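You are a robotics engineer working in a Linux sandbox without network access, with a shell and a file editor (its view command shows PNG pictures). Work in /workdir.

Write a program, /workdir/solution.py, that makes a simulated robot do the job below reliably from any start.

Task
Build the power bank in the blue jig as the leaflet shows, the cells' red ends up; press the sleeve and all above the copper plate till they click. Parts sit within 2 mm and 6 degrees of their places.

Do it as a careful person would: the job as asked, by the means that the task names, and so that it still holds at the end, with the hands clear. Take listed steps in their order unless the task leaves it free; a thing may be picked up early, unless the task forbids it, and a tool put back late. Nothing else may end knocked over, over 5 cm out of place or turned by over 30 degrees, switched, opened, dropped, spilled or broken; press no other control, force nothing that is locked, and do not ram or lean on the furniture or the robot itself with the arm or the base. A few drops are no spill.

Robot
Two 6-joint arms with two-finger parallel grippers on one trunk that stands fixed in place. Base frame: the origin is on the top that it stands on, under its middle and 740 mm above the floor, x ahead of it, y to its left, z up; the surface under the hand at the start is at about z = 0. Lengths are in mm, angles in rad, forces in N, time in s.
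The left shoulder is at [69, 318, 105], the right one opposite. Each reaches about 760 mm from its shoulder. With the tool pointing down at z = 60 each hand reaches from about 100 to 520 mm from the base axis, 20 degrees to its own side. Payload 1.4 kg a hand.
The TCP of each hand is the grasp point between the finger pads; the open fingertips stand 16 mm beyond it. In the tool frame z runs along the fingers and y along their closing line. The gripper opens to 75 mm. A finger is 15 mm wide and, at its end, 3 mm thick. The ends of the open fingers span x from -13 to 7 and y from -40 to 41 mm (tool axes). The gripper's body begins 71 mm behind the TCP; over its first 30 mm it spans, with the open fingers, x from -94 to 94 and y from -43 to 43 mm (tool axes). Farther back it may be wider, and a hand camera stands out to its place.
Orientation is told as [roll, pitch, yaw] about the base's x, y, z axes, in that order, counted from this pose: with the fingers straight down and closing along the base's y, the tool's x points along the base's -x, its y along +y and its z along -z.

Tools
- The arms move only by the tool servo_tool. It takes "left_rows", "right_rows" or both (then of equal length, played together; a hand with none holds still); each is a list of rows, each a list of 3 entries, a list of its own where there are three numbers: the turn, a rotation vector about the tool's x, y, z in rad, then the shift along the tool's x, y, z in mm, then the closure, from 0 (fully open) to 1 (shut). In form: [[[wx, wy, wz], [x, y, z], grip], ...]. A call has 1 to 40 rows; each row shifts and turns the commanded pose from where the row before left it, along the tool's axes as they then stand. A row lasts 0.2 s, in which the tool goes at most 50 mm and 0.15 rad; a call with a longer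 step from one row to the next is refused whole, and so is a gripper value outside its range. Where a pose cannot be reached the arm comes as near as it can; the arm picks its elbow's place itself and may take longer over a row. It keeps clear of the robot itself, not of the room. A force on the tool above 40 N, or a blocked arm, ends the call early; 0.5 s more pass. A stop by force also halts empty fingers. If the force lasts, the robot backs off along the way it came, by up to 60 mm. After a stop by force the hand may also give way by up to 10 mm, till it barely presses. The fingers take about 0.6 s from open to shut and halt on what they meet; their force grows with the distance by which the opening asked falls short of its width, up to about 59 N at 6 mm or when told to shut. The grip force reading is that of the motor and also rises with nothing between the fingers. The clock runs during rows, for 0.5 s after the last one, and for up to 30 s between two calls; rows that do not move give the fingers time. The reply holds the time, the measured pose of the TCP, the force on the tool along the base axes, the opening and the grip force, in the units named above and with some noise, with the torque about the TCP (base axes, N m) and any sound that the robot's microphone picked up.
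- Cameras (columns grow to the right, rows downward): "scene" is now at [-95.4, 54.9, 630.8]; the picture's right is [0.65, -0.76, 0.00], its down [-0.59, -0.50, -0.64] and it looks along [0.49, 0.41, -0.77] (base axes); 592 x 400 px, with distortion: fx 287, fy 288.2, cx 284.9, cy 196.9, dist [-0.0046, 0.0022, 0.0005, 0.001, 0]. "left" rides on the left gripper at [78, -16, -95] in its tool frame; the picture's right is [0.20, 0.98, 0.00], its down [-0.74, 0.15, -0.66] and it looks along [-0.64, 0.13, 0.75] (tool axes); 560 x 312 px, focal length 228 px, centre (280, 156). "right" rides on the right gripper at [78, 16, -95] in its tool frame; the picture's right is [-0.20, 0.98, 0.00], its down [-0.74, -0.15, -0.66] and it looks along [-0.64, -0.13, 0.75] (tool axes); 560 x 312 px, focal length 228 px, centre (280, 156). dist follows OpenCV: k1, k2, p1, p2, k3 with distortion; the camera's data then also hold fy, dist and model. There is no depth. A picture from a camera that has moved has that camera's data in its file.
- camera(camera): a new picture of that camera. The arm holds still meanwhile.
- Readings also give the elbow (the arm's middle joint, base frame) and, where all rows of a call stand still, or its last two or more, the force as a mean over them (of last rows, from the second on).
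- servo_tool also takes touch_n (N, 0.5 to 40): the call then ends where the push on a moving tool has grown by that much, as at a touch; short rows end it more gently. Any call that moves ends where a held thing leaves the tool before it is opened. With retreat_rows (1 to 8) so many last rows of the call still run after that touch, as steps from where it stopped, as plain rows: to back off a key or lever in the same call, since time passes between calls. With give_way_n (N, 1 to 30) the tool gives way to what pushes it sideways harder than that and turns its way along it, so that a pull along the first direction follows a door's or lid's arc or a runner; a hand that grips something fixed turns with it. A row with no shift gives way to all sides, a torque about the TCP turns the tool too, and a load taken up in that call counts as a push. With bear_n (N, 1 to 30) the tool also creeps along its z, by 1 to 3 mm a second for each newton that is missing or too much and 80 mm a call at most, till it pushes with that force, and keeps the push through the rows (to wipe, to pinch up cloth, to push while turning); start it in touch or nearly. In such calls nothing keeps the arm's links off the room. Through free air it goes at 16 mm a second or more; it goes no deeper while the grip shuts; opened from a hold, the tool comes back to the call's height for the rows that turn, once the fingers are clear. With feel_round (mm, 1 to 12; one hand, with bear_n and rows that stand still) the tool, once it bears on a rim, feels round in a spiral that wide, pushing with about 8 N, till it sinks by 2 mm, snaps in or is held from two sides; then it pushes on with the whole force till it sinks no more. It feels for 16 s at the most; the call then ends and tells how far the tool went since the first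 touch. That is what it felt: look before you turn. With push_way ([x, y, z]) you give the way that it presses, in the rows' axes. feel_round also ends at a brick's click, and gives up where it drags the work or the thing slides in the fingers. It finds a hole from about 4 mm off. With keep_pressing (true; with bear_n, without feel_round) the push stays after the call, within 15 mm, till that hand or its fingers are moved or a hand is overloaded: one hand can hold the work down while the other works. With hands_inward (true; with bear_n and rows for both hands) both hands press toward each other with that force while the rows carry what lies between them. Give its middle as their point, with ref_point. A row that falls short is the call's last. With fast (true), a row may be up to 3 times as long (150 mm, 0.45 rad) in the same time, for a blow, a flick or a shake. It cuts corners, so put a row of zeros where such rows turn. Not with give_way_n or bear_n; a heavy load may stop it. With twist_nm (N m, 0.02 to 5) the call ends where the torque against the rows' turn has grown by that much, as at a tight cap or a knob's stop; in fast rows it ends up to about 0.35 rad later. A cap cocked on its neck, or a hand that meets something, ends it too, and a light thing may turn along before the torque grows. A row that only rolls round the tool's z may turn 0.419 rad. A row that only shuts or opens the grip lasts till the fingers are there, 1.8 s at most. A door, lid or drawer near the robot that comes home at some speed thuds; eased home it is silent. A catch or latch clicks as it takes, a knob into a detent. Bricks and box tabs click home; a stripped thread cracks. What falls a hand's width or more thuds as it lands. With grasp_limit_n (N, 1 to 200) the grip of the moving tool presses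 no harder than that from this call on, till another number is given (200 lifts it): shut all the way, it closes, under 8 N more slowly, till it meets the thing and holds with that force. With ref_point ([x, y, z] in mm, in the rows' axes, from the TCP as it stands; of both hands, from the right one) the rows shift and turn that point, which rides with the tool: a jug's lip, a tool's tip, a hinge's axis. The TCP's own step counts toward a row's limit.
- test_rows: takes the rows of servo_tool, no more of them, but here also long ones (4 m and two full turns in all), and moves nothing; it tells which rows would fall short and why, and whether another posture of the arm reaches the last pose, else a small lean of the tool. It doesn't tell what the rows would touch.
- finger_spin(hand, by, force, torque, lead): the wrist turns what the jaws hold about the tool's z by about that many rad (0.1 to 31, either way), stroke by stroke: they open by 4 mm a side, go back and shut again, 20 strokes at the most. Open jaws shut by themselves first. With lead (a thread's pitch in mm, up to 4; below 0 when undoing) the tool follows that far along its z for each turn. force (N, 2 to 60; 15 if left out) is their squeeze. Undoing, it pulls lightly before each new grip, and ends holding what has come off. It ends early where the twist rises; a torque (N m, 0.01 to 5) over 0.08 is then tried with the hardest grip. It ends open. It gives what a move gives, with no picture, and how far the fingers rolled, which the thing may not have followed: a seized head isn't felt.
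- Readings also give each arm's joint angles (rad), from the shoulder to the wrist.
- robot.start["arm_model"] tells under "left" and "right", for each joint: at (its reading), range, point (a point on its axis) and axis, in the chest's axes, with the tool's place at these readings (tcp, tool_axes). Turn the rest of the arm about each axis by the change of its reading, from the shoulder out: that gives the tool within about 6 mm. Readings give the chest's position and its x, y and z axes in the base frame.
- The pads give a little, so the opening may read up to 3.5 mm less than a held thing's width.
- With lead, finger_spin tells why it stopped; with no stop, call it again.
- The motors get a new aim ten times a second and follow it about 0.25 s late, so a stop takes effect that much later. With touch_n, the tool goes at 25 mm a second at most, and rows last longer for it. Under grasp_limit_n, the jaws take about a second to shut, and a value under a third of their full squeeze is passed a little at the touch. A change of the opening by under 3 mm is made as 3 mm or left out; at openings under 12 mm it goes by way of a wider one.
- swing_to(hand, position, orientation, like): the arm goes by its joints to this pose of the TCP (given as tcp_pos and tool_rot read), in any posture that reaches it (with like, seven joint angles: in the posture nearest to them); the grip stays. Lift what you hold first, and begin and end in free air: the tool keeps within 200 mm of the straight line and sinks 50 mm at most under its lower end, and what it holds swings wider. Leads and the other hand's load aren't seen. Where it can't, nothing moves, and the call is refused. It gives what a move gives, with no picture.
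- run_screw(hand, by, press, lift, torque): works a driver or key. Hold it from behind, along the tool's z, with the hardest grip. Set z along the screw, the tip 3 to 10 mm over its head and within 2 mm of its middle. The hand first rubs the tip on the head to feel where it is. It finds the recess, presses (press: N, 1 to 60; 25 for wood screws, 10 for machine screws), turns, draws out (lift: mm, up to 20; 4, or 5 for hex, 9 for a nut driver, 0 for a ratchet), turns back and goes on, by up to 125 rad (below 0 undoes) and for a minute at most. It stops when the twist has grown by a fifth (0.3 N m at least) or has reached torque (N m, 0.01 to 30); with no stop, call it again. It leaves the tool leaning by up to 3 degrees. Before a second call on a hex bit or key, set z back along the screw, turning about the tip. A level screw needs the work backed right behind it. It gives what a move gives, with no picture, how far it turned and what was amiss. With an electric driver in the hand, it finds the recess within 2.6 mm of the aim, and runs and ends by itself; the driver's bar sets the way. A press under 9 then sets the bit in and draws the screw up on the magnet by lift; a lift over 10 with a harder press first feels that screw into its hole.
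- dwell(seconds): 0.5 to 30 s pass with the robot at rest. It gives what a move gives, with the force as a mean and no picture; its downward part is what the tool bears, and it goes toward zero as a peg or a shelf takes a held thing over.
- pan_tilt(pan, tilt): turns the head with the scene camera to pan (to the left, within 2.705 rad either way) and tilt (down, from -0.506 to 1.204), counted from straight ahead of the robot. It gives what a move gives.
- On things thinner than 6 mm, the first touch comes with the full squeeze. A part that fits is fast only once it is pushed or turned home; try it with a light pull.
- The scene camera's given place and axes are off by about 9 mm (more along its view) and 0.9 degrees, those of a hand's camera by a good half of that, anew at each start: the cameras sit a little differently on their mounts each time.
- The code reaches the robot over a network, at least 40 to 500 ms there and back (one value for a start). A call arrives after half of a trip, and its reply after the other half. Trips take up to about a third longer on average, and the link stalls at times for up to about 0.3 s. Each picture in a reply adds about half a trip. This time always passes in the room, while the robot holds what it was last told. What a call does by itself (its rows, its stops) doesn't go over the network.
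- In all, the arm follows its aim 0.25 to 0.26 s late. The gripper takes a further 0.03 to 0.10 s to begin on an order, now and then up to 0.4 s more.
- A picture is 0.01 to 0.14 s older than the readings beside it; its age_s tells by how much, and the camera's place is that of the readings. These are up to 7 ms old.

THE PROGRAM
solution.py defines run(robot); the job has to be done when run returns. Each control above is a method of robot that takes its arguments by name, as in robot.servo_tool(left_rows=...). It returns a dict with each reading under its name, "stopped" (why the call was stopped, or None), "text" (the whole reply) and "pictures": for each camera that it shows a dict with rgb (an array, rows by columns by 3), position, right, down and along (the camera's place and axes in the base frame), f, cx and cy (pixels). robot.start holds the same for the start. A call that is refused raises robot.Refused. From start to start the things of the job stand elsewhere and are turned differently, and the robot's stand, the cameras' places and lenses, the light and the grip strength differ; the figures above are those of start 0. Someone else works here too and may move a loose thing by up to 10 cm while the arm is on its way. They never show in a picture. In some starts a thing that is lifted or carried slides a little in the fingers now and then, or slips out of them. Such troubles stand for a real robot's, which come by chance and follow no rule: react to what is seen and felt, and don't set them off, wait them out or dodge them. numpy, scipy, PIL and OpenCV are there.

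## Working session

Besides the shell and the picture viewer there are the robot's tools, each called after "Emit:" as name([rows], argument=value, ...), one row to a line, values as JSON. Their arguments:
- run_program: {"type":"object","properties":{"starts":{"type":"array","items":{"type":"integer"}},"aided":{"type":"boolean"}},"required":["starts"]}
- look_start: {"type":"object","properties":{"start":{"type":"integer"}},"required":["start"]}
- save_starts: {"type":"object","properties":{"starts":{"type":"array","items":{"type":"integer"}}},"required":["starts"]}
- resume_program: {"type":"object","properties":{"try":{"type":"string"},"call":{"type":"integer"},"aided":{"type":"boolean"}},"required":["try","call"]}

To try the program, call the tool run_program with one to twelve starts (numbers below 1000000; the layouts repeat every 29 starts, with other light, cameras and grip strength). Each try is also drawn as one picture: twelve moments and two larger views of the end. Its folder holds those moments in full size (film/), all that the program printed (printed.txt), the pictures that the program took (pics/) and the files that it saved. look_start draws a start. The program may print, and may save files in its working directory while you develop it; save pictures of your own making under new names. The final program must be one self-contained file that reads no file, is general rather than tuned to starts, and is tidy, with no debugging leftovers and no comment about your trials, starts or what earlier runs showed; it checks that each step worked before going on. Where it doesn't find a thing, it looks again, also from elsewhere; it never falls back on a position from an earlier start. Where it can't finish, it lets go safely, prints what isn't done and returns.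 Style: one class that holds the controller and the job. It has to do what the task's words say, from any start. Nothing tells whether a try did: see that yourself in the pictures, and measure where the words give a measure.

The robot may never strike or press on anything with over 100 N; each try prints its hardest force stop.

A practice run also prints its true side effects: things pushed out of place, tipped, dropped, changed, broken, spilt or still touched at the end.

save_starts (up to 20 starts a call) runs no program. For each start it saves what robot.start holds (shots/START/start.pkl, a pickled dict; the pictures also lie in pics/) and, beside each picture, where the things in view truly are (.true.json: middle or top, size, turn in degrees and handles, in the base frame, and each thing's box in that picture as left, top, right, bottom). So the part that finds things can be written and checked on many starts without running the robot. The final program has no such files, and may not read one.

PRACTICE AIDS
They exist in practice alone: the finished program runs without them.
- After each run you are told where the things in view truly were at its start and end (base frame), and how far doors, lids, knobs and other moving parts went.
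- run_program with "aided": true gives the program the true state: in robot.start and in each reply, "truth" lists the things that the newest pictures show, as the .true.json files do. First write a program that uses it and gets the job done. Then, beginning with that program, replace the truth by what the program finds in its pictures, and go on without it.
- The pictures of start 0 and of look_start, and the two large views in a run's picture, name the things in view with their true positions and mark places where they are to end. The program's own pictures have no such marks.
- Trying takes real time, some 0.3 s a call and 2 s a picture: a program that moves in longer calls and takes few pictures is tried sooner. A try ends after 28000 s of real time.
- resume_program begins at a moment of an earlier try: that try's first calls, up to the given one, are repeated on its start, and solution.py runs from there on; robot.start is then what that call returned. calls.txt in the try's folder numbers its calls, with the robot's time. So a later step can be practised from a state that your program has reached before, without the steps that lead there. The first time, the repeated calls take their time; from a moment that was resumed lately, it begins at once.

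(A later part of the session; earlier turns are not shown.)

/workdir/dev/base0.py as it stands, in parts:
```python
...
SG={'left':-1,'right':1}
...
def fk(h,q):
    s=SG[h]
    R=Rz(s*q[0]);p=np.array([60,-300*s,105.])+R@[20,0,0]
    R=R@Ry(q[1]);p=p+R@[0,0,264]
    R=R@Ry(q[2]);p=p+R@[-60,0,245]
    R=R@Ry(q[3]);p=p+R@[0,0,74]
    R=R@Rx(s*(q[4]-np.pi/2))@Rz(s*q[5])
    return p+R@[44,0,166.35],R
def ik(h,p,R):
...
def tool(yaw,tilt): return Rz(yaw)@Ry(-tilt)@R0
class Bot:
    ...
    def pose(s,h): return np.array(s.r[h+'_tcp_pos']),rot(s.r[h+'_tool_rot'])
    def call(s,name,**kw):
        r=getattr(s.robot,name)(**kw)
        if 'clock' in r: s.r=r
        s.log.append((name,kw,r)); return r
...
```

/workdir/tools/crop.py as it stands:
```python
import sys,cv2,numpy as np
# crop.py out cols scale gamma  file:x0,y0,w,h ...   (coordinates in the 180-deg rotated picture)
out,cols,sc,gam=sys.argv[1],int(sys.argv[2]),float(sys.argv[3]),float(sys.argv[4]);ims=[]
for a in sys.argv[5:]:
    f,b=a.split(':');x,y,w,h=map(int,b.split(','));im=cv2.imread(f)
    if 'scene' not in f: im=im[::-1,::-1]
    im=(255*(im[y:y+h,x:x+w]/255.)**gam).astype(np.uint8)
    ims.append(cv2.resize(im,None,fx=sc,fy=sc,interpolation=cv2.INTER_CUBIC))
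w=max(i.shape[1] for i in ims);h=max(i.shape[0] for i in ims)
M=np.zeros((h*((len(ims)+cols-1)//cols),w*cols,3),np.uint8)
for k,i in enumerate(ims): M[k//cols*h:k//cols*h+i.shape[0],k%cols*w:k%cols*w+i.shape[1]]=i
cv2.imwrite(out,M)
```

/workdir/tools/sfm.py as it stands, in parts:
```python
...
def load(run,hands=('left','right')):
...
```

View /workdir/view/a.png

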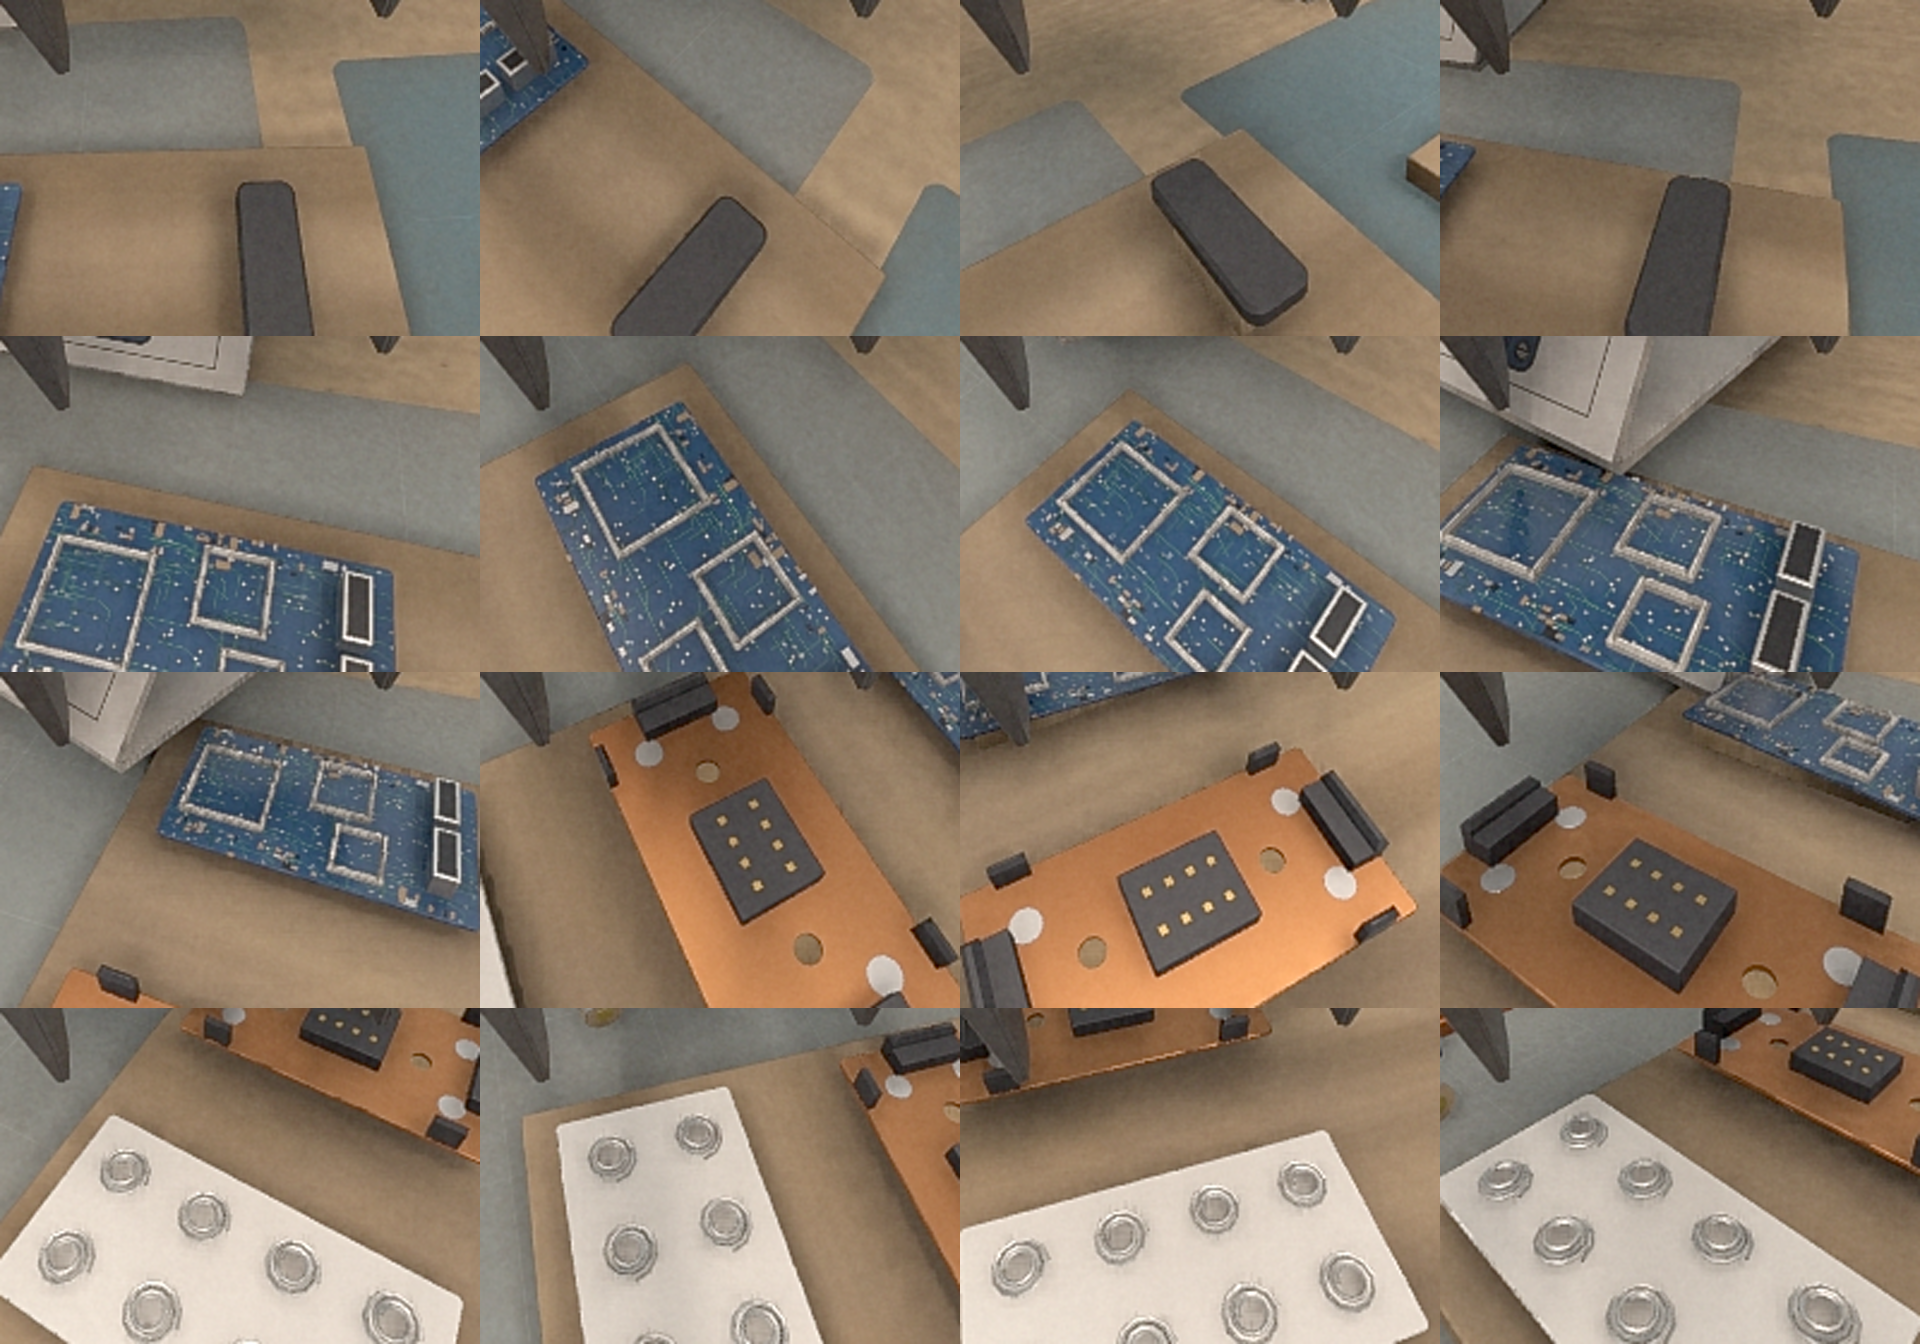

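```bash
cd /workdir && cat > dev/exp_motion.py <<'EOF'
def run(robot):
    b=Bot(robot);H=('left','right');rs=np.random.RandomState(0)
    cmd={h:ik(h,*b.pose(h)) for h in H};D=[]
    def play(paths,tag,hold=0):
        rows={}
        for h in H:
            P=[fk(h,q) for q in [cmd[h]]+list(paths[h])]
            rows[h+'_rows']=[[list(map(float,Rot.from_matrix(A[1].T@B[1]).as_rotvec())),list(map(float,A[1].T@(B[0]-A[0]))),0] for A,B in zip(P,P[1:])]+[[[0,0,0],[0,0,0],0]]*hold
            cmd[h]=paths[h][-1]
        r=b.call('servo_tool',**rows)
        D.append((tag,{h:(cmd[h].copy(),ik(h,*b.pose(h)),r[h+'_force']) for h in H},r['stopped'],r['clock']))
    def to(q,n,tag,hold=0): play({h:[cmd[h]+(q[h]-cmd[h])*(i+1)/n for i in range(n)] for h in H},tag,hold)
    def by(d,n,tag,hold=0): to({h:cmd[h]+d for h in H},n,tag,hold)
    d=np.radians
    to({h:ik(h,[260,-SG[h]*300,170],tool(0,.3)) for h in H},30,'go')
    for k,(p,yaw,tilt) in enumerate([([250,130,150],-1.4,.3),([330,300,140],0.3,.2)]):
        Q={h:ik(h,[p[0],-SG[h]*p[1],p[2]],tool(-SG[h]*yaw,tilt)) for h in H}
        to({h:Q[h]-d(2) for h in H},30,'go');to(Q,4,f'A{k}')
        for i in range(6): by(d(.05),1,f'A{k}')
        for i in range(22): by(-d(.1),1,f'A{k}')
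        for i in range(10): by(d(.25),1,f'A{k}')
        for n,hold in ((1,0),(4,0),(4,3),(10,0)):
            for i in range(4):
                e=rs.randn(6)*d(.3);s=1 if i%2 else -1
                to({h:Q[h]+e-s*d(2) for h in H},2,'x');to({h:Q[h]+e for h in H},n,f'B{k} {n} {hold} {s}',hold)
        for i in range(6):
            e=rs.randn(6)*d(.3)
            play({h:[Q[h]+e+d(a)*(-1)**(j//2) for j,a in enumerate(np.repeat([1.5,1.1,.8,.6,.45,.3,.2,.1,0],2))] for h in H},f'C{k}')
        for i in range(3): by(0,5,f'D{k}')
    pickle.dump(D,open('D.pkl','wb'))
EOF
cat dev/base0.py dev/exp_motion.py > solution.py
```

```text
(no output)
```

Emit:
run_program(starts=[11,41], aided=true)

```text
start 11: the program ran to its end; ended at 247 s after 163 calls; force stops 0; side effects: none; picture: runs/009_start11/film.png
truly, at the start (base frame, mm): bottom cap middle [281.0, 6.0, 5.0], turned -91.0 degrees; spring plate middle [231.0, -173.0, 18.0], turned -92.0 degrees; cell frame middle [308.0, 293.0, 38.0], turned -89.0 degrees; round cell middle [472.0, 250.0, 33.0], turned 80.0 degrees; round cell middle [318.0, 94.0, 33.0], turned 111.0 degrees; round cell middle [95.0, 8.0, 33.0], turned -47.0 degrees; round cell middle [124.0, 70.0, 33.0], turned 70.0 degrees; round cell middle [209.0, 365.0, 33.0], turned -18.0 degrees; round cell middle [115.0, -40.0, 33.0], turned -118.0 degrees; round cell middle [298.0, 150.0, 33.0], turned -54.0 degrees; round cell middle [66.0, 61.0, 33.0], turned -138.0 degrees; copper contact plate middle [308.0, -176.0, 21.0], turned -92.0 degrees; outer sleeve middle [405.0, 154.0, 33.0], turned -86.0 degrees; charging board middle [386.0, -180.0, 21.0], turned -92.0 degrees; charge indicator middle [141.0, -121.0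, 6.0], turned 106.0 degrees; torch module middle [229.0, -82.0, 6.0], turned 10.0 degrees
truly, at the end (base frame, mm): bottom cap middle [281.0, 6.0, 5.0], turned -91.0 degrees; spring plate middle [231.0, -173.0, 18.0], turned -92.0 degrees; cell frame middle [308.0, 293.0, 38.0], turned -89.0 degrees; round cell middle [472.0, 250.0, 33.0], turned 80.0 degrees; round cell middle [318.0, 94.0, 33.0], turned 111.0 degrees; round cell middle [95.0, 8.0, 33.0], turned -47.0 degrees; round cell middle [124.0, 70.0, 33.0], turned 70.0 degrees; round cell middle [209.0, 365.0, 33.0], turned -18.0 degrees; round cell middle [115.0, -40.0, 33.0], turned -118.0 degrees; round cell middle [298.0, 150.0, 33.0], turned -54.0 degrees; round cell middle [66.0, 61.0, 33.0], turned -138.0 degrees; copper contact plate middle [308.0, -176.0, 21.0], turned -92.0 degrees; outer sleeve middle [405.0, 154.0, 33.0], turned -86.0 degrees; charging board middle [386.0, -180.0, 21.0], turned -92.0 degrees; charge indicator middle [141.0, -121.0, 6.0], turned 106.0 degrees; torch module middle [229.0, -82.0, 6.0], turned 10.0 degrees

start 41: the program ran to its end; ended at 261 s after 163 calls; force stops 0; side effects: none; picture: runs/009_start41/film.png
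truly, at the start (base frame, mm): bottom cap middle [370.0, -8.0, 5.0], turned -85.0 degrees; spring plate middle [268.0, -155.0, 18.0], turned -84.0 degrees; cell frame middle [370.0, 147.0, 38.0], turned -94.0 degrees; round cell middle [475.0, 315.0, 33.0], turned -52.0 degrees; round cell middle [135.0, 251.0, 33.0], turned 62.0 degrees; round cell middle [348.0, 233.0, 33.0], turned 34.0 degrees; round cell middle [152.0, -36.0, 33.0], turned 91.0 degrees; round cell middle [296.0, 336.0, 33.0], turned -11.0 degrees; round cell middle [127.0, 107.0, 33.0], turned -63.0 degrees; round cell middle [152.0, -76.0, 33.0], turned -70.0 degrees; round cell middle [84.0, 60.0, 33.0], turned -87.0 degrees; copper contact plate middle [345.0, -147.0, 21.0], turned -84.0 degrees; outer sleeve middle [459.0, 140.0, 33.0], turned -103.0 degrees; charging board middle [423.0, -138.0, 21.0], turned -84.0 degrees; charge indicator middle [373.0, 22.0, 9.0], turned -148.0 degrees; torch module middle [134.0, -228.0, 6.0], turned 84.0 degrees
truly, at the end (base frame, mm): bottom cap middle [370.0, -8.0, 5.0], turned -85.0 degrees; spring plate middle [268.0, -155.0, 18.0], turned -84.0 degrees; cell frame middle [370.0, 147.0, 38.0], turned -94.0 degrees; round cell middle [475.0, 315.0, 33.0], turned -52.0 degrees; round cell middle [135.0, 251.0, 33.0], turned 62.0 degrees; round cell middle [348.0, 233.0, 33.0], turned 34.0 degrees; round cell middle [152.0, -36.0, 33.0], turned 91.0 degrees; round cell middle [296.0, 336.0, 33.0], turned -11.0 degrees; round cell middle [127.0, 107.0, 33.0], turned -63.0 degrees; round cell middle [152.0, -76.0, 33.0], turned -70.0 degrees; round cell middle [84.0, 60.0, 33.0], turned -87.0 degrees; copper contact plate middle [345.0, -147.0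, 21.0], turned -84.0 degrees; outer sleeve middle [459.0, 140.0, 33.0], turned -103.0 degrees; charging board middle [423.0, -138.0, 21.0], turned -84.0 degrees; charge indicator middle [373.0, 22.0, 9.0], turned -148.0 degrees; torch module middle [134.0, -228.0, 6.0], turned 84.0 degrees
```

```bash
cd /workdir && python3 -c "
import pickle,numpy as np
np.set_printoptions(precision=2,suppress=True,linewidth=200,floatmode='fixed',sign='+')
D=pickle.load(open('runs/009_start11/D.pkl','rb'))
for tag,d,st,c in D[:84]:
    if tag=='x': continue
    print('%-12s'%tag,np.degrees(d['left'][0]-d['left'][1]),np.degrees(d['right'][0]-d['right'][1]))
"; python3 -c "import matplotlib" 
```

```text
go           [-0.18 -0.29 +0.40 -0.40 +0.05 -0.01] [+0.14 -0.13 +0.27 -0.31 +0.01 +0.03]
go           [+0.26 +0.31 -0.28 -0.16 -0.05 -0.31] [-0.13 +0.30 -0.25 +0.00 -0.43 -0.23]
A0           [+0.09 -0.03 +0.36 -0.06 +0.50 +0.31] [+0.28 +0.33 +0.14 +0.34 +0.67 +0.49]
A0           [+0.14 -0.01 +0.44 -0.04 +0.59 +0.36] [+0.19 +0.10 +0.14 +0.16 +0.39 +0.03]
A0           [+0.09 +0.06 +0.31 +0.11 +0.52 +0.22] [+0.12 +0.14 +0.22 +0.16 +0.28 +0.07]
A0           [+0.20 +0.05 +0.40 +0.10 +0.68 +0.35] [+0.06 +0.22 +0.05 +0.18 +0.16 +0.17]
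A0           [+0.11 -0.09 +0.24 -0.08 +0.41 +0.21] [+0.14 +0.23 +0.13 +0.20 +0.34 +0.26]
A0           [+0.12 -0.11 +0.20 -0.05 +0.49 +0.15] [+0.00 +0.15 +0.02 +0.06 +0.08 +0.00]
A0           [+0.09 -0.01 +0.18 +0.03 +0.52 +0.12] [+0.08 +0.20 +0.02 +0.15 +0.32 +0.19]
A0           [+0.01 -0.12 +0.09 -0.07 +0.43 +0.04] [+0.05 -0.10 +0.06 -0.04 +0.23 +0.07]
A0           [-0.01 -0.18 -0.03 -0.04 +0.32 -0.01] [-0.08 -0.17 -0.05 -0.09 +0.03 -0.07]
A0           [-0.16 -0.29 -0.08 -0.17 +0.21 -0.16] [-0.13 -0.17 -0.10 -0.10 -0.01 -0.17]
A0           [+0.05 -0.33 +0.00 -0.30 +0.31 +0.00] [-0.22 -0.24 -0.19 -0.10 -0.19 -0.39]
A0           [-0.01 -0.31 +0.01 -0.38 +0.27 -0.11] [-0.17 -0.30 -0.03 -0.16 -0.15 -0.30]
A0           [-0.17 -0.58 +0.28 -0.53 +0.06 -0.30] [+0.01 -0.07 -0.15 -0.03 +0.00 -0.02]
A0           [-0.15 -0.51 +0.33 -0.36 +0.07 +0.10] [-0.14 -0.11 -0.20 -0.05 -0.14 -0.26]
A0           [-0.08 -0.48 +0.30 -0.45 -0.10 -0.11] [-0.16 -0.23 -0.08 -0.22 -0.23 -0.26]
A0           [-0.09 -0.45 +0.17 -0.50 -0.20 -0.15] [+0.06 -0.20 -0.19 -0.16 -0.03 -0.22]
A0           [+0.17 -0.40 +0.12 -0.52 +0.01 -0.08] [-0.13 -0.43 +0.06 -0.33 -0.21 +0.06]
A0           [-0.12 -0.49 +0.30 -0.63 -0.15 -0.03] [+0.14 -0.03 -0.19 -0.22 +0.02 +0.08]
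A0           [+0.15 -0.27 +0.20 -0.57 +0.08 +0.11] [-0.15 -0.18 +0.07 -0.26 -0.26 -0.02]
A0           [-0.20 -0.25 +0.03 -0.43 -0.29 -0.18] [-0.07 -0.07 -0.01 -0.19 -0.30 -0.14]
A0           [+0.09 -0.36 +0.03 -0.49 +0.10 -0.11] [-0.22 -0.14 -0.09 -0.13 -0.36 -0.23]
A0           [+0.09 -0.47 +0.15 -0.61 -0.13 -0.20] [+0.05 -0.18 -0.13 -0.10 -0.12 -0.09]
A0           [+0.18 -0.39 +0.18 -0.52 +0.19 +0.08] [-0.03 -0.29 +0.01 -0.24 -0.26 -0.16]
A0           [+0.21 -0.46 +0.23 -0.58 +0.01 +0.15] [-0.13 -0.41 +0.01 -0.38 -0.29 +0.10]
A0           [-0.11 -0.51 +0.47 -0.55 -0.17 -0.17] [+0.03 -0.16 -0.07 -0.22 -0.14 +0.09]
A0           [+0.08 -0.52 +0.35 -0.55 -0.10 -0.10] [-0.12 -0.20 -0.20 -0.17 -0.26 -0.10]
A0           [+0.26 -0.26 +0.17 -0.24 +0.09 +0.10] [+0.12 -0.19 -0.16 -0.07 +0.02 -0.00]
A0           [+0.16 -0.40 +0.15 -0.38 -0.01 +0.00] [+0.21 -0.25 -0.20 -0.18 -0.08 +0.16]
A0           [-0.17 -0.34 +0.10 -0.39 -0.25 +0.09] [+0.22 -0.10 -0.19 -0.12 +0.14 +0.28]
A0           [+0.10 -0.02 +0.33 -0.14 +0.12 +0.35] [+0.32 +0.17 -0.09 +0.13 +0.35 +0.43]
A0           [+0.12 +0.20 +0.09 +0.12 +0.11 +0.04] [+0.21 +0.30 -0.07 +0.15 +0.35 +0.39]
A0           [+0.23 +0.19 +0.29 +0.01 +0.23 +0.22] [+0.20 +0.36 -0.04 +0.19 +0.32 +0.50]
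A0           [+0.40 +0.09 +0.29 +0.11 +0.37 +0.30] [+0.18 +0.39 -0.01 +0.19 +0.29 +0.30]
A0           [+0.42 +0.13 +0.34 +0.15 +0.45 +0.59] [+0.24 +0.47 -0.16 +0.28 +0.39 +0.53]
A0           [+0.44 +0.16 +0.17 +0.09 +0.56 +0.62] [+0.04 +0.48 +0.02 +0.35 +0.12 +0.26]
A0           [+0.23 +0.30 +0.18 +0.15 +0.18 +0.38] [+0.21 +0.07 +0.20 +0.05 +0.19 +0.32]
A0           [+0.36 +0.13 +0.39 +0.02 +0.35 +0.58] [+0.12 +0.32 +0.15 +0.03 +0.22 +0.35]
A0           [+0.47 +0.18 +0.05 +0.13 +0.48 +0.32] [+0.08 +0.41 +0.04 +0.25 +0.15 +0.05]
A0           [+0.26 +0.07 +0.21 +0.08 +0.38 +0.31] [+0.33 +0.43 -0.13 +0.31 +0.35 +0.29]
B0 1 0 -1    [+0.04 -0.41 +0.01 -0.51 -0.18 -0.14] [-0.01 -0.34 -0.01 -0.43 -0.17 +0.01]
B0 1 0 1     [+0.11 +0.14 +0.55 -0.27 +0.04 +0.36] [+0.15 +0.35 +0.27 +0.14 +0.27 +0.39]
B0 1 0 -1    [-0.09 -0.15 -0.09 -0.65 -0.05 -0.16] [-0.11 -0.18 -0.21 -0.33 -0.27 -0.15]
B0 1 0 1     [+0.37 +0.17 +0.40 -0.03 +0.52 +0.59] [+0.25 +0.25 +0.34 +0.09 +0.33 +0.18]
B0 4 0 -1    [+0.11 -0.49 +0.01 -0.58 -0.10 +0.28] [-0.00 -0.26 -0.15 -0.36 -0.01 +0.22]
B0 4 0 1     [+0.29 +0.04 +0.48 +0.01 +0.44 +0.30] [+0.09 +0.53 +0.10 +0.32 +0.02 +0.03]
B0 4 0 -1    [-0.13 -0.40 -0.01 -0.57 -0.19 -0.26] [-0.03 -0.08 -0.09 -0.30 -0.46 -0.36]
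B0 4 0 1     [+0.29 +0.14 +0.28 +0.18 +0.28 +0.34] [+0.38 +0.18 +0.24 +0.08 +0.48 +0.67]
B0 4 3 -1    [+0.08 -0.26 -0.13 -0.46 -0.19 +0.20] [+0.13 -0.27 -0.09 -0.34 -0.10 +0.10]
B0 4 3 1     [+0.21 +0.31 +0.27 +0.27 +0.34 +0.26] [+0.25 +0.46 -0.00 +0.15 +0.38 +0.18]
B0 4 3 -1    [+0.25 -0.45 +0.12 -0.35 -0.00 +0.05] [+0.03 -0.31 -0.16 -0.47 -0.05 +0.12]
B0 4 3 1     [+0.26 +0.21 +0.23 -0.03 +0.40 +0.27] [+0.42 +0.39 +0.26 +0.19 +0.50 +0.33]
B0 10 0 -1   [+0.03 -0.20 -0.35 -0.24 -0.29 -0.24] [+0.15 -0.27 -0.16 -0.49 -0.15 +0.16]
B0 10 0 1    [+0.37 +0.21 +0.21 +0.24 +0.45 +0.39] [+0.30 +0.42 -0.08 +0.13 +0.32 +0.47]
B0 10 0 -1   [-0.01 -0.19 -0.32 -0.45 -0.23 -0.02] [+0.18 +0.05 +0.04 -0.48 -0.04 +0.18]
B0 10 0 1    [+0.43 +0.15 +0.19 -0.04 +0.46 +0.54] [+0.37 +0.42 -0.17 +0.24 +0.21 +0.62]
C0           [+0.39 -0.07 -0.02 -0.22 +0.34 +0.48] [+0.27 +0.19 -0.15 -0.06 +0.16 +0.53]
C0           [+0.19 +0.06 +0.12 -0.22 +0.12 +0.32] [+0.26 +0.35 -0.12 -0.05 +0.02 +0.35]
C0           [+0.30 +0.01 +0.07 -0.20 +0.20 +0.45] [+0.35 +0.18 -0.26 +0.00 +0.15 +0.23]
C0           [+0.30 +0.15 -0.03 -0.32 +0.11 +0.27] [+0.25 +0.29 -0.18 -0.09 +0.09 +0.46]
C0           [+0.26 +0.29 -0.16 -0.05 +0.26 +0.38] [+0.26 +0.47 -0.44 +0.07 +0.05 +0.38]
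C0           [+0.15 +0.04 -0.05 -0.24 +0.08 +0.03] [+0.07 +0.24 -0.13 -0.03 -0.07 +0.23]
D0           [+0.15 +0.04 -0.05 -0.24 +0.08 +0.03] [+0.07 +0.24 -0.13 -0.03 -0.07 +0.23]
D0           [+0.15 +0.04 -0.03 -0.26 +0.08 +0.03] [+0.07 +0.24 -0.13 -0.03 -0.07 +0.23]
D0           [+0.15 +0.04 -0.03 -0.26 +0.08 +0.03] [+0.07 +0.24 -0.13 -0.03 -0.07 +0.23]
go           [+0.16 +0.39 -0.47 -0.20 +0.62 +0.83] [-0.05 +0.49 -0.55 -0.08 +0.19 +0.53]
A1           [+0.30 +0.30 -0.01 +0.14 +0.27 +0.49] [+0.46 +0.63 +0.14 +0.14 +0.45 +0.56]Traceback (most recent call last):
  File "<string>", line 1, in <module>
    import matplotlib
ModuleNotFoundError: No module named 'matplotlib'
```

```bash
cd /workdir && python3 -c "
import pickle,numpy as np,sys
sys.path.insert(0,'dev')
from base0 import *
np.set_printoptions(precision=2,suppress=True,linewidth=200,floatmode='fixed',sign='+')
D=pickle.load(open('runs/009_start41/D.pkl','rb'))
def e(h,d):
    a=fk(h,d[h][0]);b=fk(h,d[h][1]);return np.r_[b[0]-a[0],np.degrees(Rot.from_matrix(b[1]@a[1].T).as_rotvec())]
for tag,d,st,c in D[82:]:
    if tag=='x': continue
    print('%-12s'%tag,e('left',d),e('right',d),np.array(d['left'][2]))
" | head -70
```

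```text
go           [-0.89 -0.53 +0.24 -0.21 +0.33 -0.53] [-2.19 +0.83 +1.14 +0.40 +0.03 +0.73] [-4.10 -0.50 -3.50]
A1           [+0.40 +1.50 +2.00 -0.24 -0.55 -0.14] [+1.20 -0.80 +2.00 +0.06 -0.56 +0.33] [+0.70 -0.50 -2.00]
A1           [-0.93 +0.83 +0.45 -0.02 -0.20 +0.22] [-0.13 -0.63 +0.85 +0.18 -0.25 +0.16] [-6.50 -1.00 -4.10]
A1           [-0.75 +1.16 +0.09 -0.13 -0.13 -0.02] [-0.05 -0.86 +0.89 -0.15 -0.28 +0.26] [-1.20 +0.10 -0.70]
A1           [-0.48 +0.79 +0.44 -0.17 -0.28 -0.02] [+0.32 -0.99 +1.34 -0.01 -0.46 +0.17] [+5.30 +0.00 +3.60]
A1           [-0.50 +1.32 -0.42 -0.11 +0.02 +0.01] [-0.10 -1.72 +1.28 +0.13 -0.28 +0.13] [-2.30 +0.40 -0.70]
A1           [-0.13 +1.35 +0.12 -0.26 -0.16 -0.02] [-0.23 -0.75 +0.82 +0.08 -0.34 +0.17] [+0.60 +0.50 +0.20]
A1           [+0.25 +1.57 +0.56 -0.19 -0.27 -0.00] [-0.35 -1.57 +0.86 +0.17 -0.51 +0.07] [+1.00 +0.50 +0.00]
A1           [-0.50 +1.22 -0.42 -0.11 +0.02 +0.01] [-1.40 -1.02 -0.12 +0.05 +0.04 +0.15] [-2.20 -0.30 -0.40]
A1           [-0.95 +1.76 -0.71 -0.16 -0.02 +0.10] [-1.25 -0.46 -0.41 +0.08 +0.30 +0.16] [+4.60 -0.20 +2.60]
A1           [-1.60 +1.10 -1.70 +0.01 +0.36 +0.02] [-0.70 -0.50 -0.50 -0.02 +0.31 +0.03] [-1.20 -0.70 -1.50]
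A1           [-1.74 +1.34 -1.90 +0.02 +0.46 +0.13] [-0.84 -1.04 -1.30 -0.13 +0.49 -0.15] [-0.10 -1.30 -2.20]
A1           [-0.58 +0.67 -0.30 +0.11 +0.34 +0.01] [-0.88 +0.43 -1.60 -0.27 +0.57 -0.00] [+5.80 -0.50 +4.10]
A1           [-0.82 +0.70 -1.41 +0.22 +0.53 +0.15] [-0.92 -0.00 -1.61 +0.07 +0.68 -0.10] [+1.00 -0.30 +1.50]
A1           [-1.45 +0.23 -2.03 -0.14 +0.69 +0.07] [+0.05 -0.03 -0.03 -0.17 +0.25 -0.10] [-2.70 -1.10 -3.10]
A1           [-1.18 +0.36 -1.75 +0.08 +0.49 +0.20] [-0.48 +0.54 -1.15 -0.14 +0.51 -0.10] [-0.60 -0.30 -0.30]
A1           [-0.81 +0.38 -0.88 +0.13 +0.48 +0.20] [-0.91 +0.72 -1.48 -0.24 +0.70 -0.12] [-0.70 -0.60 -1.20]
A1           [-0.93 -0.30 -1.71 +0.27 +0.56 +0.22] [-0.53 -0.40 -1.51 +0.03 +0.41 -0.25] [-1.40 +0.50 -1.70]
A1           [-1.55 -0.08 -2.65 +0.23 +0.83 +0.21] [-1.15 +0.08 -2.25 -0.09 +0.72 -0.17] [+0.40 -0.70 -0.50]
A1           [-0.66 +0.04 -2.10 +0.29 +0.58 +0.25] [-0.16 +0.36 -1.00 +0.10 +0.52 +0.01] [+2.10 -0.70 -0.20]
A1           [-1.48 +0.75 -3.05 +0.05 +0.72 +0.13] [-0.68 +0.15 -2.05 -0.05 +0.72 -0.02] [+0.20 -0.10 -1.00]
A1           [-1.48 +0.37 -2.40 +0.18 +0.62 +0.14] [-0.78 +0.13 -1.90 -0.13 +0.61 -0.13] [+0.10 +0.10 +0.10]
A1           [-1.89 +0.48 -2.66 +0.17 +0.78 +0.14] [-0.49 +0.42 -1.86 -0.19 +0.72 -0.14] [+2.10 -1.40 -2.30]
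A1           [-1.19 +0.48 -2.73 +0.30 +0.50 +0.25] [-0.29 +0.12 -1.73 +0.12 +0.55 -0.20] [+1.10 -0.60 +0.30]
A1           [-0.59 +0.49 -1.80 +0.18 +0.44 +0.26] [+0.31 +0.01 -0.90 -0.04 +0.52 -0.23] [+4.80 -1.60 +1.90]
A1           [-0.78 +0.49 -1.98 +0.20 +0.49 +0.02] [+0.82 +0.01 -1.08 -0.06 +0.56 -0.22] [+1.20 -1.10 +0.70]
A1           [-1.07 -0.21 -2.47 +0.31 +0.62 -0.01] [-0.07 -0.09 -1.97 -0.23 +0.90 +0.24] [+4.20 +0.40 +2.00]
A1           [-0.75 +0.89 -2.26 -0.06 +0.43 +0.26] [+0.15 +0.41 -1.56 +0.02 +0.50 +0.01] [-0.30 -0.50 +0.00]
A1           [-0.84 +0.68 -2.35 +0.02 +0.67 +0.28] [-0.44 +0.42 -2.45 -0.04 +0.80 -0.01] [-0.80 -0.20 -1.60]
A1           [-0.71 +0.57 -1.25 +0.28 +0.32 -0.09] [+0.39 +1.33 -1.65 -0.23 +0.48 +0.09] [-5.90 -0.30 -6.10]
A1           [+0.09 +1.14 +0.44 +0.09 -0.27 -0.15] [+0.49 -0.64 -0.46 -0.13 +0.16 +0.05] [+2.10 -0.60 +0.90]
A1           [+0.81 +1.19 +1.10 -0.16 -0.51 -0.31] [+0.91 -0.49 +0.50 +0.12 -0.26 +0.17] [+1.40 +0.60 +2.00]
A1           [+0.56 +0.62 +1.32 +0.13 -0.64 -0.20] [+1.26 +0.08 +0.42 -0.12 -0.22 +0.35] [+1.10 +1.10 +0.60]
A1           [+0.74 +1.14 +0.30 -0.21 -0.24 -0.33] [+1.44 -0.14 +1.10 +0.18 -0.35 +0.10] [-0.50 +0.10 -0.70]
A1           [+0.63 +1.84 +1.35 -0.07 -0.28 +0.15] [+1.53 +0.26 +1.45 +0.13 -0.48 +0.40] [+1.80 -0.80 +0.40]
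A1           [+0.95 +1.33 +2.27 -0.21 -0.59 -0.03] [+1.85 +0.17 +2.07 +0.07 -0.67 +0.12] [+0.50 +0.10 +0.40]
A1           [-0.31 +1.90 +0.25 -0.16 -0.00 +0.06] [+1.59 -0.40 +1.25 +0.08 -0.27 +0.23] [-6.30 -1.40 -3.80]
A1           [+0.15 +0.06 +1.19 -0.03 -0.46 -0.19] [+1.95 -0.46 +0.79 -0.03 -0.26 -0.01] [-5.60 +1.90 -2.50]
A1           [+0.63 +1.20 +0.80 -0.17 -0.40 -0.06] [+1.13 -1.80 +1.10 +0.07 -0.37 -0.02] [+0.40 +0.70 +1.10]
A1           [+0.42 +0.92 +0.57 -0.06 -0.44 -0.23] [+1.32 -1.02 +1.07 -0.05 -0.41 +0.21] [-3.00 +0.40 -1.30]
B1 1 0 -1    [-3.18 +0.20 -1.49 +0.26 +0.83 +0.07] [-0.08 +0.40 -2.29 -0.24 +0.88 +0.04] [-6.50 -2.10 -4.90]
B1 1 0 1     [+0.26 +2.25 +2.77 -0.05 -0.56 -0.05] [+1.06 -0.45 +2.57 +0.29 -0.75 +0.22] [+5.90 -0.70 +3.20]
B1 1 0 -1    [-1.28 +1.42 -1.99 +0.18 +0.67 +0.14] [-1.38 -0.62 -0.89 -0.45 +0.75 +0.09] [-5.20 -1.40 -5.20]
B1 1 0 1     [+1.38 +0.62 +1.93 +0.01 -0.71 -0.14] [+0.98 -1.82 +2.33 +0.05 -0.31 +0.13] [-3.10 +0.80 -1.50]
B1 4 0 -1    [-1.75 +0.24 -3.29 +0.32 +0.80 +0.21] [-1.65 -0.34 -2.69 -0.13 +0.86 -0.18] [-3.90 +0.00 -3.20]
B1 4 0 1     [+0.90 +0.47 +1.67 -0.28 -0.68 -0.20] [+2.00 -0.47 +2.27 +0.30 -0.62 +0.32] [+3.30 -0.20 +2.40]
B1 4 0 -1    [-0.59 +0.59 -1.64 +0.25 +0.46 +0.08] [-0.39 -0.89 -1.14 -0.22 +0.57 -0.14] [+2.30 +0.80 +0.10]
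B1 4 0 1     [+1.63 +0.61 +1.49 -0.11 -0.49 -0.15] [+1.53 +0.09 +1.99 +0.36 -0.45 +0.43] [-4.20 -0.50 -2.00]
B1 4 3 -1    [-1.54 +1.06 -2.26 +0.19 +0.61 +0.10] [-0.84 -0.26 -2.26 -0.53 +0.65 -0.06] [+0.30 -0.50 -0.70]
B1 4 3 1     [+1.15 +0.74 +1.89 -0.11 -0.89 -0.24] [+1.55 +0.16 +1.89 +0.19 -0.79 +0.20] [+0.50 +0.90 +1.00]
B1 4 3 -1    [-1.43 +0.66 -1.92 +0.32 +0.72 +0.06] [-1.93 -0.86 -2.32 -0.43 +0.93 -0.15] [+0.60 -1.40 -0.40]
B1 4 3 1     [+1.68 +0.54 +0.87 -0.15 -0.28 -0.16] [+1.28 -1.24 +0.87 +0.19 -0.54 +0.18] [-0.10 +0.60 +0.90]
B1 10 0 -1   [-1.46 +0.23 -2.37 +0.30 +0.77 +0.11] [+0.04 +0.87 -1.17 -0.43 +0.33 -0.12] [+1.90 -0.70 -1.70]
B1 10 0 1    [+0.92 +0.82 +0.84 -0.27 -0.59 +0.15] [+1.02 -0.52 +0.84 +0.14 -0.26 +0.15] [+2.70 -0.10 +1.50]
B1 10 0 -1   [-1.07 -0.14 -2.21 +0.01 +0.64 -0.11] [-0.57 -0.96 -3.01 -0.27 +0.96 +0.05] [-3.60 +0.50 -1.80]
B1 10 0 1    [+1.14 +0.23 +0.86 +0.04 -0.33 -0.35] [+1.14 +0.47 -0.14 +0.06 -0.19 +0.42] [-6.00 +1.60 -4.20]
C1           [+0.98 +0.29 +0.04 +0.13 -0.14 +0.07] [+0.28 +0.41 -1.06 -0.15 +0.17 +0.19] [+1.20 +0.10 +1.40]
C1           [+0.08 +0.13 -1.71 +0.24 +0.23 -0.09] [+0.38 +1.17 -0.31 +0.03 -0.03 +0.04] [+0.60 +0.20 -0.20]
C1           [-0.05 +0.49 -1.71 -0.07 +0.02 -0.22] [-0.15 +0.41 -0.81 -0.12 +0.20 +0.12] [+6.90 +1.80 +3.80]
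C1           [-0.61 -0.07 -1.11 +0.13 +0.08 -0.16] [+1.09 +0.27 -0.61 +0.09 +0.02 +0.20] [+5.10 -0.20 +1.90]
C1           [-0.73 +0.55 -1.09 +0.08 +0.24 -0.06] [+0.87 +1.55 +0.01 -0.01 +0.10 +0.14] [-0.90 -0.10 -1.00]
C1           [+0.42 +1.03 -0.22 +0.27 +0.00 +0.21] [+0.72 -0.33 -0.42 -0.13 +0.08 +0.16] [+1.50 +0.40 +0.40]
D1           [+0.42 +1.03 -0.22 +0.27 +0.00 +0.21] [+0.72 -0.23 -0.42 -0.13 +0.08 +0.16] [+0.90 -0.50 +0.70]
D1           [+0.42 +1.03 -0.22 +0.27 +0.00 +0.21] [+0.72 -0.23 -0.42 -0.13 +0.08 +0.16] [+0.50 +0.10 +0.60]
D1           [+0.32 +1.03 -0.22 +0.27 +0.00 +0.21] [+0.72 -0.23 -0.32 -0.13 +0.08 +0.16] [+1.00 +0.00 +0.90]
```

```bash
cd /workdir && P=runs/006_start11/pics; python3 tools/crop.py view/a.png 3 3.2 0.6 $P/003_left.png:180,165,200,147 $P/008_left.png:180,165,200,147 $P/016_left.png:180,165,200,147 $P/023_left.png:180,165,200,147 $P/036_left.png:180,165,200,147 $P/041_left.png:180,165,200,147 $P/153_right.png:180,165,200,147 $P/155_right.png:180,165,200,147  $P/146_right.png:180,165,200,147 
```

```text
(no output)
```

View /workdir/view/a.png

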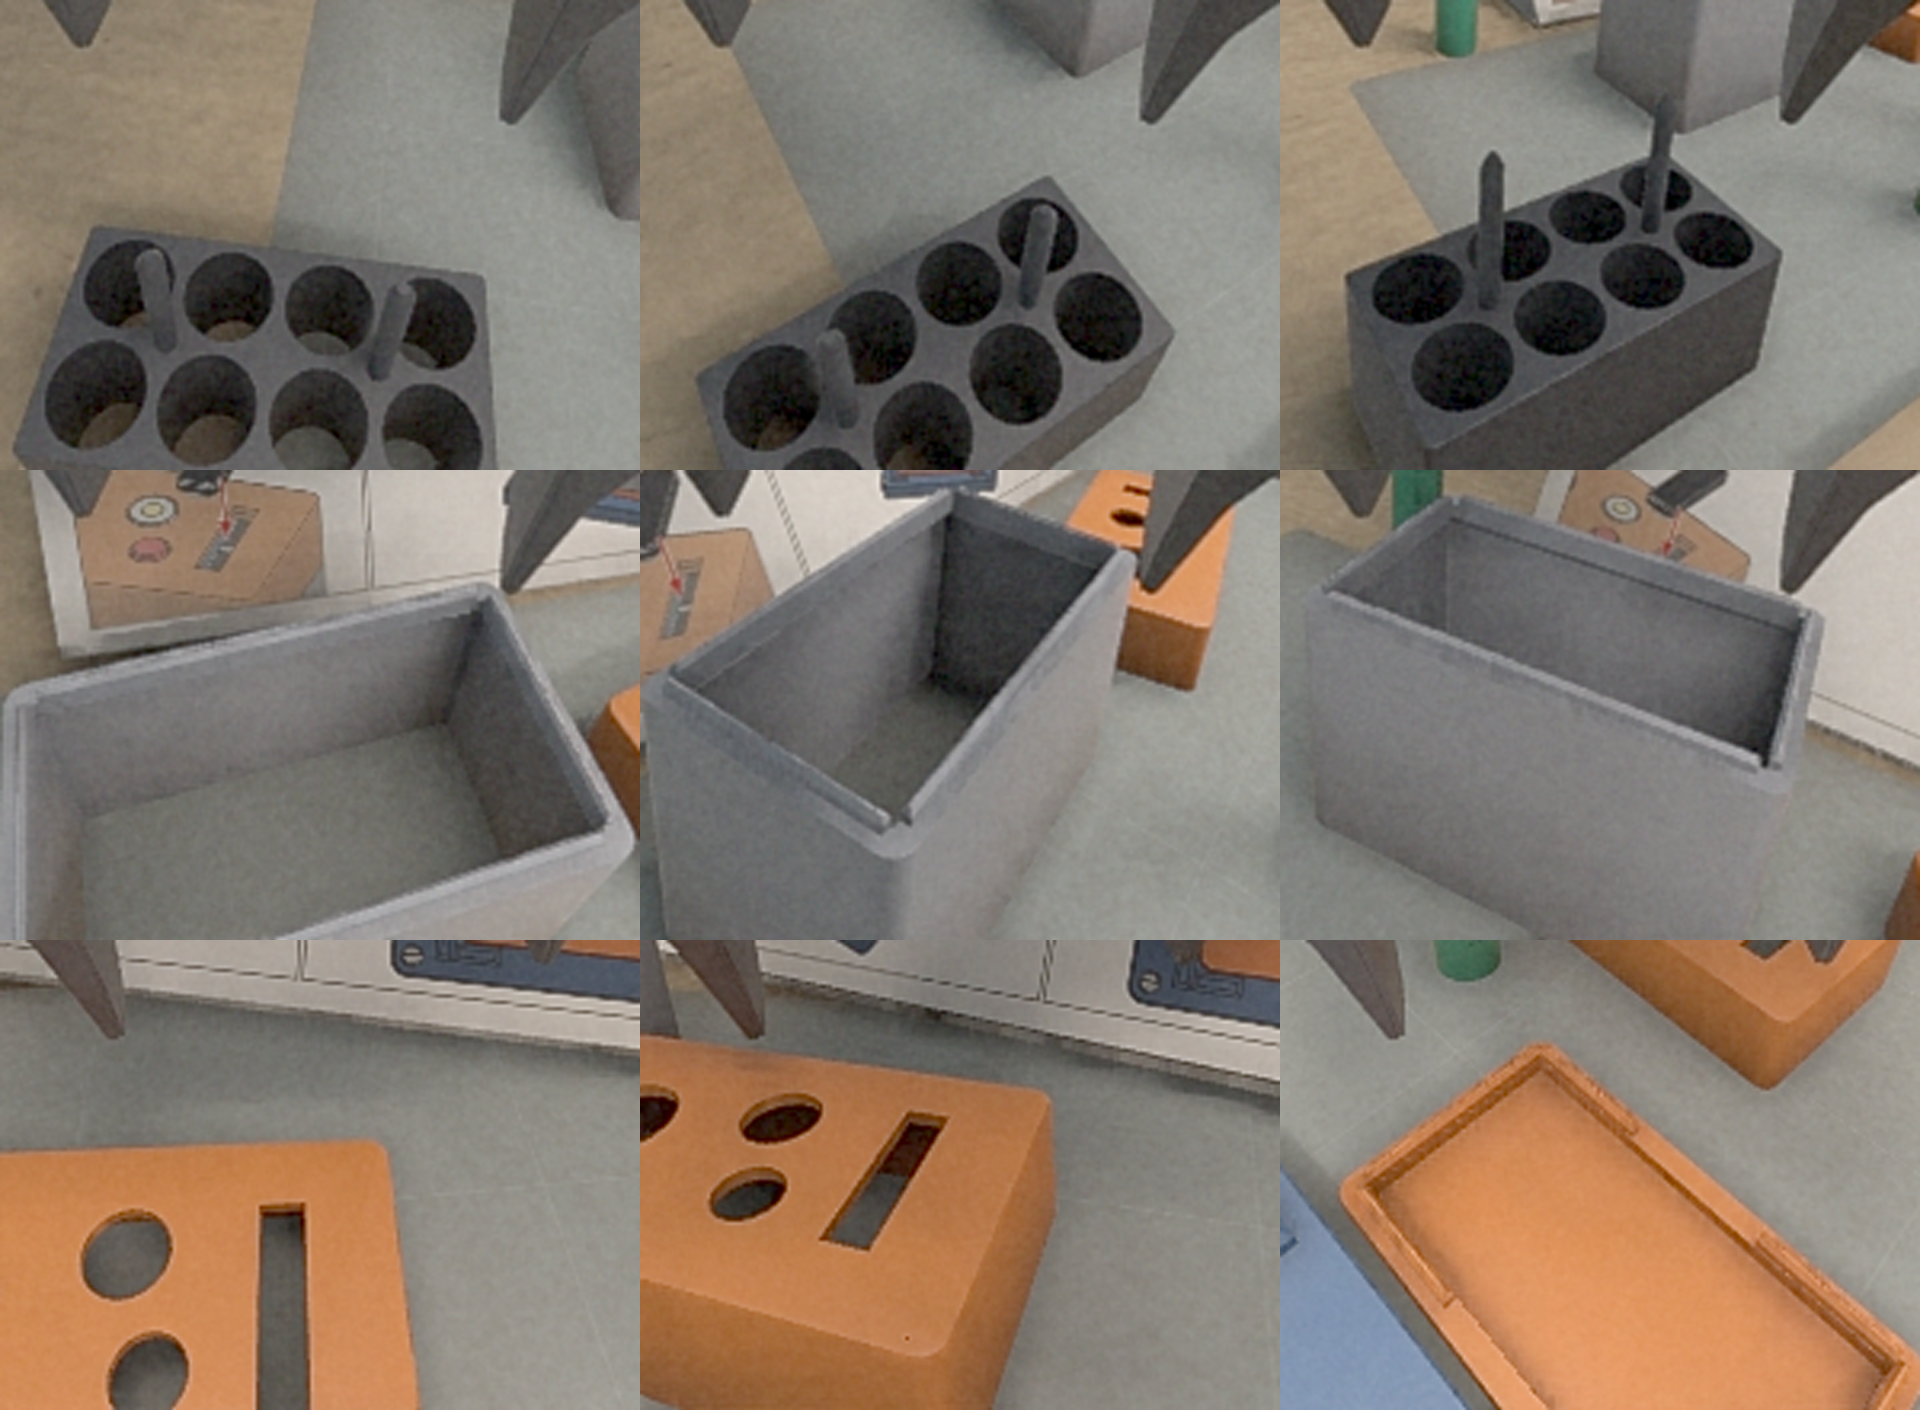

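```bash
cd /workdir && P=runs/008_start11/pics; python3 tools/crop.py view/a.png 2 2.2 0.5 $P/088_left.png:70,0,430,220 $P/031_left.png:70,0,430,220 $P/035_left.png:70,0,430,220 $P/038_left.png:70,0,430,220 $P/041_left.png:70,0,430,220 $P/045_left.png:70,0,430,220; python3 tools/crop.py view/b.png 3 2.2 0.6 $P/015_right.png:130,0,290,250 $P/026_right.png:130,0,290,250 $P/030_right.png:130,0,290,250; ls $P | grep png | head -40 | tr '\n' ' '
```

```text
000_left.png 000_right.png 000_scene.png 006_right.png 008_right.png 011_right.png 013_right.png 015_right.png 018_right.png 020_right.png 022_right.png 024_right.png 027_right.png 028_left.png 030_right.png 031_left.png 034_right.png 035_left.png 037_right.png 038_left.png 040_right.png 041_left.png 044_right.png 045_left.png 047_right.png 049_right.png 050_scene.png 052_right.png 054_right.png 055_scene.png 057_right.png 059_right.png 060_scene.png 062_right.png 064_right.png 065_scene.png 067_right.png 070_right.png 071_scene.png 073_right.png [ WARN:0@0.014] global loadsave.cpp:275 findDecoder imread_('runs/008_start11/pics/026_right.png'): can't open/read file: check file path/integrity
Traceback (most recent call last):
  File "/workdir/tools/crop.py", line 6, in <module>
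    if 'scene' not in f: im=im[::-1,::-1]
                            ~~^^^^^^^^^^^
TypeError: 'NoneType' object is not subscriptable
```

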